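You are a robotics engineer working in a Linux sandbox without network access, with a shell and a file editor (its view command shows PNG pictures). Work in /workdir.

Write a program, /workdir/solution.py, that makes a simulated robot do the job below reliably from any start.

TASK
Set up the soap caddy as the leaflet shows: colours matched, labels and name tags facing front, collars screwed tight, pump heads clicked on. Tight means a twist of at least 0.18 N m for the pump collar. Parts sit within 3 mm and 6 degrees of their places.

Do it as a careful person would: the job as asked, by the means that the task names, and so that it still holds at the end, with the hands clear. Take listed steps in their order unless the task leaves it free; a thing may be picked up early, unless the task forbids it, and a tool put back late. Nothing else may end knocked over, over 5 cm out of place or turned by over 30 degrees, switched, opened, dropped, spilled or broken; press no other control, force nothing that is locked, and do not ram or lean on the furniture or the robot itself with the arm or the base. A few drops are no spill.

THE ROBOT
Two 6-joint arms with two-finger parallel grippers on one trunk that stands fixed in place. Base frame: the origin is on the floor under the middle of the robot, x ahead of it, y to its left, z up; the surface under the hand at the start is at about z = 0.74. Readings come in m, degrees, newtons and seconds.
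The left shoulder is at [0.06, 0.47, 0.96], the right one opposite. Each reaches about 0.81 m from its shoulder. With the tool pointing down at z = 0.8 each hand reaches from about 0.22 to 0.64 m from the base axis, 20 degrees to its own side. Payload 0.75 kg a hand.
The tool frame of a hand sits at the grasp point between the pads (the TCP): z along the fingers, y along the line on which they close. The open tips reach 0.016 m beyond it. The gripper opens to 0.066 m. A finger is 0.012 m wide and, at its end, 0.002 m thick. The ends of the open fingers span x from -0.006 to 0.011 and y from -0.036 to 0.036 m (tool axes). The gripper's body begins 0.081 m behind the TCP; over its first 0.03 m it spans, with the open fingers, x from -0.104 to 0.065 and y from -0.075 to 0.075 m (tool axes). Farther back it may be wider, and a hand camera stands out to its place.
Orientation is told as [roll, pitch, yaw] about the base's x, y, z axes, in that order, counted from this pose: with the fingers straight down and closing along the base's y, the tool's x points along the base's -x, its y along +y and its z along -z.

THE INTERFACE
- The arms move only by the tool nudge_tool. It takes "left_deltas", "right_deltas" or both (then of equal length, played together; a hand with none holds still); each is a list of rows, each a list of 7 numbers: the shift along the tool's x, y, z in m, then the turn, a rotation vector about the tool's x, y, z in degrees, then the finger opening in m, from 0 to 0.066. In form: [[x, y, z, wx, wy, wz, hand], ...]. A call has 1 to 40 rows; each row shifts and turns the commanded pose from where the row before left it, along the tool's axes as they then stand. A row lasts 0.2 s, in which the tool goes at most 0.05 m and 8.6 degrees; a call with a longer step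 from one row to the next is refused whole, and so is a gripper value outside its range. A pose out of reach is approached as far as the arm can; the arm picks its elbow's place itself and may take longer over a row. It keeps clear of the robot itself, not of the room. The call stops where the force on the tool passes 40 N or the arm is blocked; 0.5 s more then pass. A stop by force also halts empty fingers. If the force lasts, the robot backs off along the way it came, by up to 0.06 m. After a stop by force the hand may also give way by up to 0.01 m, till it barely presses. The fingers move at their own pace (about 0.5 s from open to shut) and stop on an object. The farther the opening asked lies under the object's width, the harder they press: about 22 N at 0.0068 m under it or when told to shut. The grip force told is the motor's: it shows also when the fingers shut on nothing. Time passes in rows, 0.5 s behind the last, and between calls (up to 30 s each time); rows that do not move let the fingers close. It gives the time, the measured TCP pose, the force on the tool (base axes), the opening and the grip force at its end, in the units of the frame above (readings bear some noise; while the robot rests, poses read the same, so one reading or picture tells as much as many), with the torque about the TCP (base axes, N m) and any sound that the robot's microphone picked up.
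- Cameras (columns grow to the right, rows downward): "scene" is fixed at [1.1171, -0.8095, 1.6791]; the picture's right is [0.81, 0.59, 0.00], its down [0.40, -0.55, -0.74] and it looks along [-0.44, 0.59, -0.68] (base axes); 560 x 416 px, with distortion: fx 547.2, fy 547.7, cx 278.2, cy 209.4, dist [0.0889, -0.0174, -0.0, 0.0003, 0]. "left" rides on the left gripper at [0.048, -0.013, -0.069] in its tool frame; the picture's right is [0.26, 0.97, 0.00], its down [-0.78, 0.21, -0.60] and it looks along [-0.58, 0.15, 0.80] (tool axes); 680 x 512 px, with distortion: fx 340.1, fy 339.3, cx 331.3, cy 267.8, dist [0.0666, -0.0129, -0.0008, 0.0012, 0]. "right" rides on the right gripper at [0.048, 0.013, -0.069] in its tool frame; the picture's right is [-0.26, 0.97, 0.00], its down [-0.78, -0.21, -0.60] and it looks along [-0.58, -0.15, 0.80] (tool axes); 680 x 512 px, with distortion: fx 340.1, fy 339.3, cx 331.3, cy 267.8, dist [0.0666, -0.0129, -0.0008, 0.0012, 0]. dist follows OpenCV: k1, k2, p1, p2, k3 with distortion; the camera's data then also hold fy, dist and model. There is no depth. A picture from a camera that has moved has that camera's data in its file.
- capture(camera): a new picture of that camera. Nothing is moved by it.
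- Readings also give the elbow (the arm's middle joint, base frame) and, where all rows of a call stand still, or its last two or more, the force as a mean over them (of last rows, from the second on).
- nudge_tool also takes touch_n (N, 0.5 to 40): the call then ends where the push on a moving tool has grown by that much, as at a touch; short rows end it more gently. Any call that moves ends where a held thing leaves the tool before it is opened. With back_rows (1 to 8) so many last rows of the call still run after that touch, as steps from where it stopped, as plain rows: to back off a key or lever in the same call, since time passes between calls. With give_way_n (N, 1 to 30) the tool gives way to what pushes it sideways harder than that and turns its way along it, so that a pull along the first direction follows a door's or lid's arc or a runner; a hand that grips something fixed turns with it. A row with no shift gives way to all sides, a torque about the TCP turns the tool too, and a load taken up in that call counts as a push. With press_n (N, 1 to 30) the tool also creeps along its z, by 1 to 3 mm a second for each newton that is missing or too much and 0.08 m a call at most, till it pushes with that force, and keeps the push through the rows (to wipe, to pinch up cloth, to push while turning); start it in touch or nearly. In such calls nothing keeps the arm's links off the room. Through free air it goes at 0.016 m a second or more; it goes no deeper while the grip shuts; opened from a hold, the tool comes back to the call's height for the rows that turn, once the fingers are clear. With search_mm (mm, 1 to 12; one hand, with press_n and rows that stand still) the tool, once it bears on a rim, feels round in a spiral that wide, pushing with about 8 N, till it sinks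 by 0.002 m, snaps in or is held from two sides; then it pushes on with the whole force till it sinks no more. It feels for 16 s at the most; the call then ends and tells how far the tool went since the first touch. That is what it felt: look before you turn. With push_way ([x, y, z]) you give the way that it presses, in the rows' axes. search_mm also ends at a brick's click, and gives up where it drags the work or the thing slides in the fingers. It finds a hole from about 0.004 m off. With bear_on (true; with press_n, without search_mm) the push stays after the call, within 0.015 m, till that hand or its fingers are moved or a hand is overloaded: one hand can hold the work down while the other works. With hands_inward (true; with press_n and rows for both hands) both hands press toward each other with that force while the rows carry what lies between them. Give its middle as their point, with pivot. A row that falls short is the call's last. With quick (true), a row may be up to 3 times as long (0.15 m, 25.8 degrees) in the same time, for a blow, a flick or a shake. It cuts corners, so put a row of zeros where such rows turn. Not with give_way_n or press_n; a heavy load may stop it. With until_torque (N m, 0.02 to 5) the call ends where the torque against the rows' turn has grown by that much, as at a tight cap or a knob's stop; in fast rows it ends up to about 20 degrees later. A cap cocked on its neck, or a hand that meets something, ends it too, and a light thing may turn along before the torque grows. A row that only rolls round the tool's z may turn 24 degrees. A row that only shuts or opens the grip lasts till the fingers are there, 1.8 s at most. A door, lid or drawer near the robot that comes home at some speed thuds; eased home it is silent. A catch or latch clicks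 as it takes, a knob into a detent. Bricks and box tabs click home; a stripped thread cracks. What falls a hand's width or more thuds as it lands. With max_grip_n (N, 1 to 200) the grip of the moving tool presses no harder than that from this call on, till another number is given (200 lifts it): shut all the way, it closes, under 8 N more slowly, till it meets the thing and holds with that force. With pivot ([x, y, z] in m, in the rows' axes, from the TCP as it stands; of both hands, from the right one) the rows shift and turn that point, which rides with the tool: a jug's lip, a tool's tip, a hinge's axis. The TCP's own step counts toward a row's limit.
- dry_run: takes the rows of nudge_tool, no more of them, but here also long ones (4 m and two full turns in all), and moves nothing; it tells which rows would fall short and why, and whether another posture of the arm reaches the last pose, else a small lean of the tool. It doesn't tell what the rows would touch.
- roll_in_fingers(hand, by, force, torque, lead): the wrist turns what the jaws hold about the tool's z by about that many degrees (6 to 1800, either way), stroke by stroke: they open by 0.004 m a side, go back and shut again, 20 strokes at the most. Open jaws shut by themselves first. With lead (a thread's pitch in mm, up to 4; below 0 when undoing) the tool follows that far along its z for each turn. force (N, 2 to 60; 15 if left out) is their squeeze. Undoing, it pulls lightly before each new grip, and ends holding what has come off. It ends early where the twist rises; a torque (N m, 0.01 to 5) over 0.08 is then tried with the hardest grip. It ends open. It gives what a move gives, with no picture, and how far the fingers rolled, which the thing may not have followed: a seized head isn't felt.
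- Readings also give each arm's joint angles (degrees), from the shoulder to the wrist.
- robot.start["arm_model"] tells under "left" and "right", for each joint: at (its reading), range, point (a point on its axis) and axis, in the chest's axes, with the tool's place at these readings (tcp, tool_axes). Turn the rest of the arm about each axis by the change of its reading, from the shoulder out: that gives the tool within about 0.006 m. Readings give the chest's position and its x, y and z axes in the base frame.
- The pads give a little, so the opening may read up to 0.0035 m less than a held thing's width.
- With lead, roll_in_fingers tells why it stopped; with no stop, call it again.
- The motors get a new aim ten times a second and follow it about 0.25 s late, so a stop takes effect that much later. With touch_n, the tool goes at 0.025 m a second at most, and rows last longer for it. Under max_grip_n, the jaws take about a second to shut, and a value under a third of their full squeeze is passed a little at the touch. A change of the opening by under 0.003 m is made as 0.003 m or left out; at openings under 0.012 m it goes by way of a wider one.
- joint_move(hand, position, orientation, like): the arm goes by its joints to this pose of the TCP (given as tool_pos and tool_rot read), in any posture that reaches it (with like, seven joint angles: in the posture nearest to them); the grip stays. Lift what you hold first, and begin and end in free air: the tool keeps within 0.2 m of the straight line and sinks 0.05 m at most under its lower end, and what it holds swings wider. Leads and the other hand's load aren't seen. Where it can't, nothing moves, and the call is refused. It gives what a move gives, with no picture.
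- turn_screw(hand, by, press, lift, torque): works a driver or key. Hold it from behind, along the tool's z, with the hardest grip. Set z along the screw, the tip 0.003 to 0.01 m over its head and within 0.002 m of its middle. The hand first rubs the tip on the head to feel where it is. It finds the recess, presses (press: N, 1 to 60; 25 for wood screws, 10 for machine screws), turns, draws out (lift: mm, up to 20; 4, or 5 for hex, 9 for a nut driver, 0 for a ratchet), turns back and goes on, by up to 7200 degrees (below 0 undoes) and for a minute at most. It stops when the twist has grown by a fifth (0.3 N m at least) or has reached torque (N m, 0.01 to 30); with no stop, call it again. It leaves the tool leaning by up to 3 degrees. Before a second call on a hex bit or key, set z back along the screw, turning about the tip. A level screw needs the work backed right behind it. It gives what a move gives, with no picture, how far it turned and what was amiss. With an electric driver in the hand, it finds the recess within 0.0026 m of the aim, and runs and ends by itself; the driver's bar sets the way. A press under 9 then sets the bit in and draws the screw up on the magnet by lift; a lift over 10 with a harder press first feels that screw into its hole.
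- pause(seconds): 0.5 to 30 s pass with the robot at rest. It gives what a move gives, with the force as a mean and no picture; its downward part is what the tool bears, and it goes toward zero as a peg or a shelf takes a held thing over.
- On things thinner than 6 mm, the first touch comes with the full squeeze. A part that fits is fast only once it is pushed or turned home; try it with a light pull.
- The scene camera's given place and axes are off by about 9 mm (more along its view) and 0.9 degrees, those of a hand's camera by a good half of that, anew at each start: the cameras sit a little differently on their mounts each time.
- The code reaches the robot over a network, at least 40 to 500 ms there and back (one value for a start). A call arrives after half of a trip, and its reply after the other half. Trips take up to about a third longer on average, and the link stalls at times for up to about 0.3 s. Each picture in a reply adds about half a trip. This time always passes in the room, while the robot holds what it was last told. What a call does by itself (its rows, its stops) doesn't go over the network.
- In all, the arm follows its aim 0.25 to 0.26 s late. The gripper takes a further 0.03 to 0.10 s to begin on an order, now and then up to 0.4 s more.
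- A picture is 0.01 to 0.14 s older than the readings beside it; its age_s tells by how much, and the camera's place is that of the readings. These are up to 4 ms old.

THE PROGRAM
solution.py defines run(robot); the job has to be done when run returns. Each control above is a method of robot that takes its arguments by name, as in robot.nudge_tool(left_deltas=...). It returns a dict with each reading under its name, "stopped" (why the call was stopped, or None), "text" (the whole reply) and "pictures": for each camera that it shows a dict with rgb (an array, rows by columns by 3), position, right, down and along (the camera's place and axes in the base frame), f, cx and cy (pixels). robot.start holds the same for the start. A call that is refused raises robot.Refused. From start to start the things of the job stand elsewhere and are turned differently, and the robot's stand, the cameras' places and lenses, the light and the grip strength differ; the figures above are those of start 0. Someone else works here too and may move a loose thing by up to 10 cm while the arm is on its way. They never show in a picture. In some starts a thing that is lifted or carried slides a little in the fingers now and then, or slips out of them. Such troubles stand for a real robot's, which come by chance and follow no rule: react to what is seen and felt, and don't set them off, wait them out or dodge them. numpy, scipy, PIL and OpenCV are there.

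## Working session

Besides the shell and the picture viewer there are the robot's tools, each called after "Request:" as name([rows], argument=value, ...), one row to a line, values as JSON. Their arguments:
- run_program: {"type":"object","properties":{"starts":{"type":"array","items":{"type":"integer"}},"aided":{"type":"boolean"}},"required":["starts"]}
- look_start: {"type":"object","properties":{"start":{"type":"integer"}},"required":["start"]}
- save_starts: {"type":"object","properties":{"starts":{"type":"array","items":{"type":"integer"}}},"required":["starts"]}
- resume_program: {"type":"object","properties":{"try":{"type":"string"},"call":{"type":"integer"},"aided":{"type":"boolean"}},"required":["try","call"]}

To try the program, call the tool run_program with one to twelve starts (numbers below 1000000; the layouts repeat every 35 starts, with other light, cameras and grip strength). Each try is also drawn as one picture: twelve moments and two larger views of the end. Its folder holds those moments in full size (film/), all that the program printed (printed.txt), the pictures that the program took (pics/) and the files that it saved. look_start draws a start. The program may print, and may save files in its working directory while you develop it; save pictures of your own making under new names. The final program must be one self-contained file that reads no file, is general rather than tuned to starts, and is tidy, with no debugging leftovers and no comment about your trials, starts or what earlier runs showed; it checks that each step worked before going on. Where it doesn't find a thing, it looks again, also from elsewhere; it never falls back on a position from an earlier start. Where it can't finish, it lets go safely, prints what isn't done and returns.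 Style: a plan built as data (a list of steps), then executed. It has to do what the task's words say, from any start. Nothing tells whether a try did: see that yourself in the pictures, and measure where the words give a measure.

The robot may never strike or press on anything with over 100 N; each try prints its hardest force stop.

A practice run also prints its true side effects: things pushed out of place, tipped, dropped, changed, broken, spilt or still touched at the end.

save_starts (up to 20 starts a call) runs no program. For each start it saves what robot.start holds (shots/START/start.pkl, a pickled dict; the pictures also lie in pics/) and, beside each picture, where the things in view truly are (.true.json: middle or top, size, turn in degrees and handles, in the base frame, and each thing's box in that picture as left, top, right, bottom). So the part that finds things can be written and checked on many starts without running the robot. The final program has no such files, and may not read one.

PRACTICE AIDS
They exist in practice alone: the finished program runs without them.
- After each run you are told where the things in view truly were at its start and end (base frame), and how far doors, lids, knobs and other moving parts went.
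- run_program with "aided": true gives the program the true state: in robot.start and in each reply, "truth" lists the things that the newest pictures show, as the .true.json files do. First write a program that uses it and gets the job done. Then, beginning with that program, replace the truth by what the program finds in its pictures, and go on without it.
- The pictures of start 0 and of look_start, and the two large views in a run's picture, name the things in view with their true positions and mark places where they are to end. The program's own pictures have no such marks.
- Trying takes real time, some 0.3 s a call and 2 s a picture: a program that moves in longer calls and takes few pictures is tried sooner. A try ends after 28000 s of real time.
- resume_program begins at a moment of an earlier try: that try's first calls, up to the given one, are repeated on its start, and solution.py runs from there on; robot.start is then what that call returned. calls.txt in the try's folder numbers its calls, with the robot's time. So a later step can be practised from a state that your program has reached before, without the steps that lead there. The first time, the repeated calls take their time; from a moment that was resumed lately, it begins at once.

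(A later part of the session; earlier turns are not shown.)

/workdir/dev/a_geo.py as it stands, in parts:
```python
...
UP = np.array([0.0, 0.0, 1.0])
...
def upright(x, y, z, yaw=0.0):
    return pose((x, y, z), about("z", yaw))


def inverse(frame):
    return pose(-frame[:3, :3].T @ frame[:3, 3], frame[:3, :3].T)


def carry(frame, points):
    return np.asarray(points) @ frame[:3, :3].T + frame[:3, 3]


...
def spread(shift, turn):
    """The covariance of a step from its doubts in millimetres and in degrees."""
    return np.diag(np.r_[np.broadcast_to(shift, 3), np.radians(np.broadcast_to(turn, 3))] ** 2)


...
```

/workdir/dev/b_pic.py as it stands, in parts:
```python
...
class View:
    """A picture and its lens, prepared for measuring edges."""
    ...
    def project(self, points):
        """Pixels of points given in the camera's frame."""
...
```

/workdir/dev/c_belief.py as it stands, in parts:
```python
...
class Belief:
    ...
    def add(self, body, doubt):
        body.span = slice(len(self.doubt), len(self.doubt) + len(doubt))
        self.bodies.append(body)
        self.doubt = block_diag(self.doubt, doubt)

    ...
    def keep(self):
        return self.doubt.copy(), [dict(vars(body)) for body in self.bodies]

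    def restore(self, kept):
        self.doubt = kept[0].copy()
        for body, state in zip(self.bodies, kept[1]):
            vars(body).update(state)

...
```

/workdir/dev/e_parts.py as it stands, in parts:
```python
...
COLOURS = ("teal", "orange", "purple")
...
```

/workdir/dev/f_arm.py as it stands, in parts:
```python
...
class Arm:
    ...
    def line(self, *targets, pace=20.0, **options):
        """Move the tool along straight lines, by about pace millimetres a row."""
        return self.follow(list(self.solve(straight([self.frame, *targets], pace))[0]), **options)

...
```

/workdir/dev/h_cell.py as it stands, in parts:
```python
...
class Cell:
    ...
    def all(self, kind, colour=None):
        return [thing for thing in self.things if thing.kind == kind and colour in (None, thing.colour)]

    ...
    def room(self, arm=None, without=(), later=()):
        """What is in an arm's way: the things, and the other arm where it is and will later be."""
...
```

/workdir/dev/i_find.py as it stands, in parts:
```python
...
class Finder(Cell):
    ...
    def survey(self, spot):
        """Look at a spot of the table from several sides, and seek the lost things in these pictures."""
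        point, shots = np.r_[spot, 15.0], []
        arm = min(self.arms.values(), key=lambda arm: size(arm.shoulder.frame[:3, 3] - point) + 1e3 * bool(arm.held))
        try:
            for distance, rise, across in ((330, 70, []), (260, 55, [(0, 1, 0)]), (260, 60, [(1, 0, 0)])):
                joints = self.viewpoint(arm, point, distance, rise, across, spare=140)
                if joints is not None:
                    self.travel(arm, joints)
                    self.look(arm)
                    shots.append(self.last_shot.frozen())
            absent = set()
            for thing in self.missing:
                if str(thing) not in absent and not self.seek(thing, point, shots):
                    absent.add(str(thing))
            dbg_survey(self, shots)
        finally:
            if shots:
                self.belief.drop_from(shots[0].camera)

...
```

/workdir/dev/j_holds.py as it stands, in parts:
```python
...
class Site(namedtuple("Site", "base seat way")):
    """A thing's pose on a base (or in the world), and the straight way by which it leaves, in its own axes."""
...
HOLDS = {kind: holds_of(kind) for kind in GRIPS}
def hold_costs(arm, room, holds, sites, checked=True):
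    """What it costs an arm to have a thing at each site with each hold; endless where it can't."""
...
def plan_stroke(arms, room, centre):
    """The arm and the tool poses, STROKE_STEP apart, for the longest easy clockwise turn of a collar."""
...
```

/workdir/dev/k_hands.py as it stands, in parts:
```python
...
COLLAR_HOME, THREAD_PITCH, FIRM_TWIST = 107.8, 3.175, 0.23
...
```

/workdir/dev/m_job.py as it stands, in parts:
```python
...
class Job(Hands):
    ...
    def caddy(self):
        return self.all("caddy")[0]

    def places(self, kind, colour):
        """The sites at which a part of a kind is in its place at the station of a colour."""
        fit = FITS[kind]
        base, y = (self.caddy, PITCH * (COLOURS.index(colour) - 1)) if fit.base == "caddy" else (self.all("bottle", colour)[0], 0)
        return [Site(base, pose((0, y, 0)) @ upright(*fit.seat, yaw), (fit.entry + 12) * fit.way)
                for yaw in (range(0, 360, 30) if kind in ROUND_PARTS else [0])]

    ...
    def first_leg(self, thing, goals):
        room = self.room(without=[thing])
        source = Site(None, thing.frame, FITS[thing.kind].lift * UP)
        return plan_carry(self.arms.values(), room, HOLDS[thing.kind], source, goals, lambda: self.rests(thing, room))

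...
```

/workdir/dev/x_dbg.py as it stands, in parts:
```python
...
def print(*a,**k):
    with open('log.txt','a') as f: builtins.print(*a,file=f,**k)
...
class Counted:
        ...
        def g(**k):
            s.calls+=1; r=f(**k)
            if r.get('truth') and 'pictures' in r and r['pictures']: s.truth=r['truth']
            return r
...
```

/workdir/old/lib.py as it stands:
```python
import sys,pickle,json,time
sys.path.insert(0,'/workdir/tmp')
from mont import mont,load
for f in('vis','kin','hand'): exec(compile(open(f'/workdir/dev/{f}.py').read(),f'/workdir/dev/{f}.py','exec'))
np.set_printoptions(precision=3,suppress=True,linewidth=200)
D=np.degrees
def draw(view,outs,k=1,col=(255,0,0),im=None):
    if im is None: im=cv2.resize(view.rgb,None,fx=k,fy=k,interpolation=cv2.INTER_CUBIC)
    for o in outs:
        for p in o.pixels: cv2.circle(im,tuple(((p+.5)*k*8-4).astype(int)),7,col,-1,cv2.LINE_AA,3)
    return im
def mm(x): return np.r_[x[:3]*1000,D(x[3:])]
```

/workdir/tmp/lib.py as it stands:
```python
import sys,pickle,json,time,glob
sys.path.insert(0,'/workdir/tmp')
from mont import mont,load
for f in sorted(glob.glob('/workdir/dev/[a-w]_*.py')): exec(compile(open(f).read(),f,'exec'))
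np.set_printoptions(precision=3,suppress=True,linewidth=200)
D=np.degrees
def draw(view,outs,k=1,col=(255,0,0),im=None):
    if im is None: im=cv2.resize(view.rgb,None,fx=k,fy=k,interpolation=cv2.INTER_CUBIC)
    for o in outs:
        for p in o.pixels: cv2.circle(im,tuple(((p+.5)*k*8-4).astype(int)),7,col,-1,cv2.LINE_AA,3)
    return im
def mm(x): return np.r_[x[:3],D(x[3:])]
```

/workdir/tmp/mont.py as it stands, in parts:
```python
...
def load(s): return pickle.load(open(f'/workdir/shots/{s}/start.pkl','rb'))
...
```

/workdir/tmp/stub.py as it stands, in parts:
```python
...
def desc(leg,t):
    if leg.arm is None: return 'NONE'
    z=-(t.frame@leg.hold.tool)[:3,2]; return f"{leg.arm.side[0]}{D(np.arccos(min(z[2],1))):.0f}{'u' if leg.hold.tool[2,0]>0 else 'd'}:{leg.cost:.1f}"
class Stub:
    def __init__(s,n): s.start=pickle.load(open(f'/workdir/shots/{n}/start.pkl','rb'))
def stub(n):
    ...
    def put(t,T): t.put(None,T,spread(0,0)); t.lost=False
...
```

```bash
cd /workdir/tmp && cat > dry.py <<'E'
from stub import *
OPS=[(k,c) for k in('bottle',) for c in COLOURS[::-1]]+[(k,c) for k in('pump','collar') for c in COLOURS]+[('clip',c) for c in COLOURS[::-1]]+[('head',c) for c in COLOURS]
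for n in map(int,sys.argv[1].split(',')):
  cell=stub(n); print('layout',n,cell.K[:2,3].round())
  for c in COLOURS: g=cell.places('tag',c)[0]; cell.all('tag',c)[0].put(g.base,g.seat.copy(),spread(0,0))
  for xy in sys.argv[2:]:
    x,y=map(float,xy.split(',')); kept=cell.belief.keep(); cell.caddy.local=upright(x,y,0); out=[]; ts=Counter()
    for kind,c in OPS:
        t0=time.time(); goals=cell.places(kind,c); th=cell.all(kind,c)[0] if kind in('tag','bottle','clip') else cell.all(kind)[COLOURS.index(c)]
        leg=cell.first_leg(th,goals); out.append(('| '+kind[:2]+' ' if len(ts)<=OPS.index((kind,c))//3 else '')+desc(leg,th)+(('*' if leg.site.base is None else '+') if leg.arm and not any(leg.site is g for g in goals) else ''))
        th.put(goals[0].base,goals[0].seat.copy(),spread(0,0)); ts[kind]+=time.time()-t0
        if kind=='collar':
            t0=time.time(); a,st=plan_stroke(cell.arms.values(),cell.room(without=[th]),carry(th.parent.frame,COLLAR_HOME*UP)); out[-1]+=f'({len(st) if a else 0})'; ts['collar']+=time.time()-t0
    print(xy,' '.join(out),round(sum(ts.values()),1)); cell.belief.restore(kept)
E
python3 dry.py 8,31,22,30 -45,-38 -45,-19 -45,0 -45,19 -45,38 -25,-38 -25,0 -25,38
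```

```text
layout 8 [569.  39.]
-45,-38 | bo r42d:1.1 r30d:0.5 r18d:0.2 | pu l48d:1.6 l36d:0.9 l24d:0.5 | co l30d:5.2*(29) l30d:0.5(19) l18d:0.2(30) | cl r42d:10.8+ r42d:1.5 r36d:7.0 | he l42d:1.7 l30d:0.5 l30d:0.6 2.1
-45,-19 | bo r54d:1.7 r30d:0.7 r18d:0.2 | pu l48d:1.4 l36d:0.8 l24d:0.4 | co l36d:2.4(28) l24d:0.5(23) l12u:0.1(32) | cl r42d:10.4+ r36d:7.2 r42d:7.5 | he l36d:1.2 l30d:0.5 l24d:0.4 1.8
-45,0 | bo r30u:3.5+ r36d:0.8 r24d:0.3 | pu l42d:1.2 l30d:0.6 l18u:0.3 | co l30d:1.8(24) l24d:0.3(25) l12u:0.1(37) | cl r42d:10.4+ r42d:7.9 r30u:9.3* | he l36d:0.9 l24d:0.3 l18d:0.2 2.5
-45,19 | bo r36u:3.5+ r42d:1.1 r24d:0.4 | pu l42d:1.1 l30d:0.6 l18u:0.3 | co l30d:1.3(23) l18d:0.3(28) l6u:0.1(37) | cl r42d:16.3+ r42d:10.2+ r30u:9.6* | he l30d:0.8 l24d:0.3 l18d:0.2 2.4
-45,38 | bo r36u:3.7+ r42d:1.4 r30d:0.5 | pu l36d:0.8 l24d:0.5 l12u:0.2 | co l30d:1.2(19) l18d:0.2(30) l6u:0.0(37) | cl r42d:10.6+ r42d:5.0+ r30u:10.1* | he l30d:0.5 l24d:0.3 l18d:0.2 2.6
-25,-38 | bo r48u:1.3 r30d:0.7 r18u:0.3 | pu l54d:1.9 l42u:1.1 l30u:0.6 | co NONE(27) l36d:0.7(15) l18d:0.4(27) | cl r42d:16.3+ r36d:7.1 r42d:7.4 | he l42d:2.2 l36d:0.7 l36d:0.9 2.2
-25,0 | bo r36u:3.9+ r36u:1.1 r24u:0.5 | pu l48d:1.4 l36u:0.8 l24u:0.4 | co l36d:2.3(22) l24d:0.5(22) l12u:0.2(32) | cl r48d:12.0+ r42d:10.6+ r30u:9.6* | he l36d:1.2 l30d:0.5 l24d:0.4 2.2
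-25,38 | bo r42d:4.2+ r48u:1.5 r36u:0.7 | pu l42u:1.1 l30u:0.6 l18u:0.3 | co l30d:1.3(17) l18u:0.3(27) l12u:0.1(37) | cl r42d:16.3+ r36d:16.3+ r30u:15.5* | he l30d:0.8 l24d:0.3 l18d:0.2 2.4
layout 31 [571.  27.]
-45,-38 | bo r42u:1.0 r30u:0.5 r12u:0.2 | pu l54d:2.0 l42d:1.1 l30d:0.6 | co l12d:3.9*(30) l36d:0.7(20) l18d:0.3(27) | cl r42d:16.5+ r42d:1.2 r36d:6.8 | he l42d:2.4 l36d:0.7 l36d:0.9 2.0
-45,-19 | bo r42u:1.2 r30d:0.5 r18u:0.2 | pu l48d:1.6 l36d:0.9 l24d:0.5 | co l36d:2.3(29) l30d:0.5(20) l18d:0.2(30) | cl r42d:10.9+ r36d:6.9 r36d:7.1 | he l42d:1.8 l30d:0.5 l30d:0.6 1.7
-45,0 | bo r36u:3.3+ r36u:0.7 r24u:0.3 | pu l48d:1.4 l30d:0.8 l24u:0.4 | co l36d:1.7(26) l24d:0.4(23) l12u:0.1(33) | cl r42d:10.6+ r36d:7.4 r30u:9.3* | he l36d:1.2 l30d:0.5 l24d:0.3 2.2
-45,19 | bo r36u:3.5+ r36u:0.9 r24d:0.3 | pu l42d:1.1 l30d:0.6 l18d:0.3 | co l36d:1.3(24) l24d:0.3(25) l12u:0.1(37) | cl r42d:10.7+ r42d:7.9 r30u:9.5* | he l36d:0.9 l24d:0.3 l18d:0.2 2.2
-45,38 | bo r36u:3.5+ r42u:1.1 r30d:0.5 | pu l36d:1.1 l24d:0.6 l18u:0.3 | co l30d:1.0(21) l18d:0.2(29) l6u:0.0(37) | cl r42d:16.5+ r42d:10.3+ r30u:9.8* | he l30d:0.7 l24d:0.3 l12u:0.2 2.3
-25,-38 | bo r42u:1.2 r30u:0.5 r18u:0.2 | pu l54d:2.3 l42d:1.2 l30d:0.7 | co NONE(28) l36d:0.8(16) l24d:0.5(26) | cl r42d:16.7+ r42d:1.6 r36d:7.1 | he l42d:5.4* l36d:0.8 l36d:1.3 2.0
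-25,0 | bo r36u:3.9+ r36u:0.8 r24u:0.4 | pu l48d:1.6 l36d:0.9 l24u:0.5 | co l36d:2.2(24) l30d:0.5(19) l18d:0.2(29) | cl r42d:11.2+ r42d:7.8 r30u:9.5* | he l42d:1.8 l30d:0.5 l30d:0.5 2.0
-25,38 | bo r36u:3.5+ r42u:1.3 r30u:0.6 | pu l42d:1.1 l30d:0.6 l18u:0.3 | co l36d:1.3(18) l24d:0.3(26) l12d:0.1(36) | cl r42d:16.7+ r36d:16.1+ r30u:15.5* | he l36d:0.8 l24d:0.3 l18d:0.2 2.2
layout 22 [522. 140.]
-45,-38 | bo r60d:2.8 l36u:0.8 r24d:0.5 | pu l24d:0.5 l12u:0.2 l0d:0.1 | co l18u:0.2(30) l6u:0.0(37) l0d:0.0(37) | cl r48d:10.3+ r42d:3.9+ r24u:9.8* | he l18d:0.2 l6d:0.0 l6u:0.0 2.7
-45,-19 | bo r48u:3.8* l36u:0.8 r30d:0.5 | pu l18d:0.4 l6u:0.2 l0d:0.1 | co l12u:0.1(34) l0d:0.0(37) l0d:0.0(37) | cl NONE r36d:9.3+ r24u:15.4* | he l12d:0.1 l6d:0.0 l6u:0.0 3.0
-45,0 | bo r48u:3.8* l36u:0.8 r36d:0.7 | pu l18d:0.3 l6u:0.2 l0d:0.1 | co l12u:0.1(37) l0d:0.0(37) l0d:0.0(37) | cl NONE r42d:9.9+ r24u:15.6* | he l12d:0.1 l6d:0.0 l6u:0.0 3.1
-45,19 | bo r48u:3.8* l36u:0.8 r36d:0.9 | pu l12u:0.3 l0d:0.2 l0d:0.1 | co l6u:0.0(37) l0d:0.0(37) l0d:0.0(37) | cl NONE NONE NONE | he l6u:0.1 l6u:0.0 l6u:0.0 3.1
-45,38 | bo r48u:3.8* l36u:0.8 r42d:1.1 | pu l12u:0.2 l0d:0.1 l0d:0.1 | co l0d:0.0(37) l0d:0.0(37) l0d:0.0(37) | cl NONE NONE NONE | he l6u:0.1 l6u:0.0 l6u:0.0 3.2
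-25,-38 | bo r60d:3.2 l36u:0.8 r30d:0.5 | pu l30u:0.6 l18u:0.3 l6u:0.2 | co l18d:0.3(28) l6u:0.0(37) l0d:0.0(37) | cl r48d:10.5+ r42d:4.5+ r24u:10.3* | he l18d:0.3 l12d:0.1 l6u:0.0 2.4
-25,0 | bo r48d:4.3* l36u:0.8 r36d:0.9 | pu l24u:0.4 l12u:0.2 l0d:0.1 | co l12u:0.1(33) l0d:0.0(37) l0d:0.0(37) | cl r48d:10.3+ r42d:10.4+ r24u:15.8* | he l12d:0.1 l6d:0.0 l6u:0.0 3.0
-25,38 | bo r48d:4.3* l36u:0.8 r48d:1.3 | pu l12u:0.3 l6u:0.2 l0d:0.1 | co l6u:0.0(37) l0d:0.0(37) l0d:0.0(37) | cl NONE NONE NONE | he l6u:0.1 l6u:0.0 l6u:0.0 3.1
layout 30 [517. 146.]
-45,-38 | bo r60d:3.0 l30d:0.7 r24u:0.5 | pu l24u:0.4 l12u:0.2 l0d:0.1 | co l12u:0.1(33) l0d:0.0(37) l0d:0.0(37) | cl r48d:10.0+ r42d:3.9+ r24u:9.9* | he l18d:0.2 l6d:0.0 l6u:0.0 2.6
-45,-19 | bo r48u:3.8* l30d:0.7 r30d:0.6 | pu l18d:0.3 l6u:0.2 l0d:0.1 | co l12u:0.1(37) l0d:0.0(37) l0d:0.0(37) | cl NONE r30d:9.3+ r24u:15.3* | he l12d:0.1 l6d:0.0 l6u:0.0 3.1
-45,0 | bo r48u:3.8* l30u:0.7 r36d:0.7 | pu l18u:0.3 l6u:0.2 l0d:0.1 | co l6u:0.0(37) l0d:0.0(37) l0d:0.0(37) | cl NONE r42d:9.9+ r24u:15.7* | he l6u:0.1 l6d:0.0 l6u:0.0 3.2
-45,19 | bo r48u:3.8* l30u:0.7 r36d:1.0 | pu l12u:0.2 l0d:0.1 l0d:0.1 | co l6u:0.0(37) l0d:0.0(37) l0d:0.0(37) | cl NONE NONE NONE | he l6u:0.0 l6u:0.0 l6u:0.0 3.2
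-45,38 | bo r48u:3.8* l30u:0.7 r42d:1.1 | pu l6u:0.2 l0d:0.1 l0d:0.1 | co l0d:0.0(37) l0d:0.0(37) l0d:0.0(37) | cl NONE NONE NONE | he l6u:0.0 l6u:0.0 l6u:0.0 3.5
-25,-38 | bo r60d:3.6 l30d:0.7 r30d:0.5 | pu l24d:0.5 l12u:0.2 l0d:0.2 | co l18d:0.2(30) l6u:0.0(37) l0d:0.0(37) | cl r48d:10.2+ r30d:9.5+ r24u:15.3* | he l18d:0.2 l6d:0.0 l6u:0.0 2.6
-25,0 | bo r48d:4.3* l30d:0.7 r36d:0.9 | pu l18d:0.3 l6u:0.2 l0d:0.1 | co l12u:0.1(37) l0d:0.0(37) l0d:0.0(37) | cl r48d:10.1+ r42d:10.5+ r24u:15.9* | he l12d:0.1 l6d:0.0 l6u:0.0 3.1
-25,38 | bo r54d:4.3* l30d:0.7 r48d:1.4 | pu l12u:0.2 l0d:0.1 l0d:0.1 | co l6u:0.0(37) l0d:0.0(37) l0d:0.0(37) | cl NONE NONE NONE | he l6u:0.0 l6u:0.0 l6u:0.0 3.3
```

```bash
cd /workdir/tmp && cat > q.py <<'E'
from stub import *
names=Counter()
for n in range(35):
    seen=set()
    for cam in('scene','left','right'):
        for t in json.load(open(f'/workdir/shots/{n}/pics/000_{cam}.true.json'))['things']:
            if t['name'] not in seen: names[t['name']]+=1; seen.add(t['name'])
print(names)
ims=[]
for n in (0,1,4,8,12,17,22,25,30,33):
    c=stub(n); v=View(pickle.load(open(f'/workdir/shots/{n}/start.pkl','rb'))['pictures']['scene'])
    X,Y=np.meshgrid(np.arange(-400,350,2.5),np.arange(-750,750,2.5),indexing='ij'); P=carry(inverse(v.stated)@c.K,np.stack([X,Y,0*X],-1)); px=v.project(P).astype(np.float32)
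    im=cv2.remap(v.rgb,px[...,0],px[...,1],1)[...,::-1].copy(); cv2.line(im,(0,96),(600,96),(0,0,255)); cv2.line(im,(122,0),(122,300),(0,0,255)); cv2.putText(im,str(n),(5,20),0,.7,(0,255,255),2); ims.append(im)
    out=[]
    for col in COLOURS:
        t=c.all('tag',col)[0]; s=[Site(None,t.frame,28*UP)]
        out.append([round(min(hold_costs(a,c.room(without=[t,*w]),HOLDS['tag'],s).min() for a in c.arms.values()),2) for w in((),c.all('bottle'))])
    print(n,np.array(out).ravel())
cv2.imwrite('a.png',np.vstack([np.hstack(ims[i:i+3]) for i in(0,3,6)]))
E
python3 q.py
```

```text
Counter({'square pump bottle': 35, 'name tag': 35, 'dip tube pump': 35, 'lock clip': 35, 'pump collar': 35, 'press-on pump head': 35})
0 [0.01 0.01 0.   0.   0.   0.  ]
1 [0.1  0.09 0.   0.   0.   0.  ]
4 [0.18 0.1  0.   0.   0.01 0.01]
8 [ inf 0.16 0.16 0.02 0.44 0.06]
12 [0. 0. 0. 0. 0. 0.]
17 [0. 0. 0. 0. 0. 0.]
22 [ inf 0.34 0.01 0.01 0.18 0.06]
25 [0.11 0.04 0.   0.   0.   0.  ]
30 [1.5  0.33 0.   0.   0.1  0.04]
33 [ inf 0.16 0.11 0.01 0.37 0.05]
```

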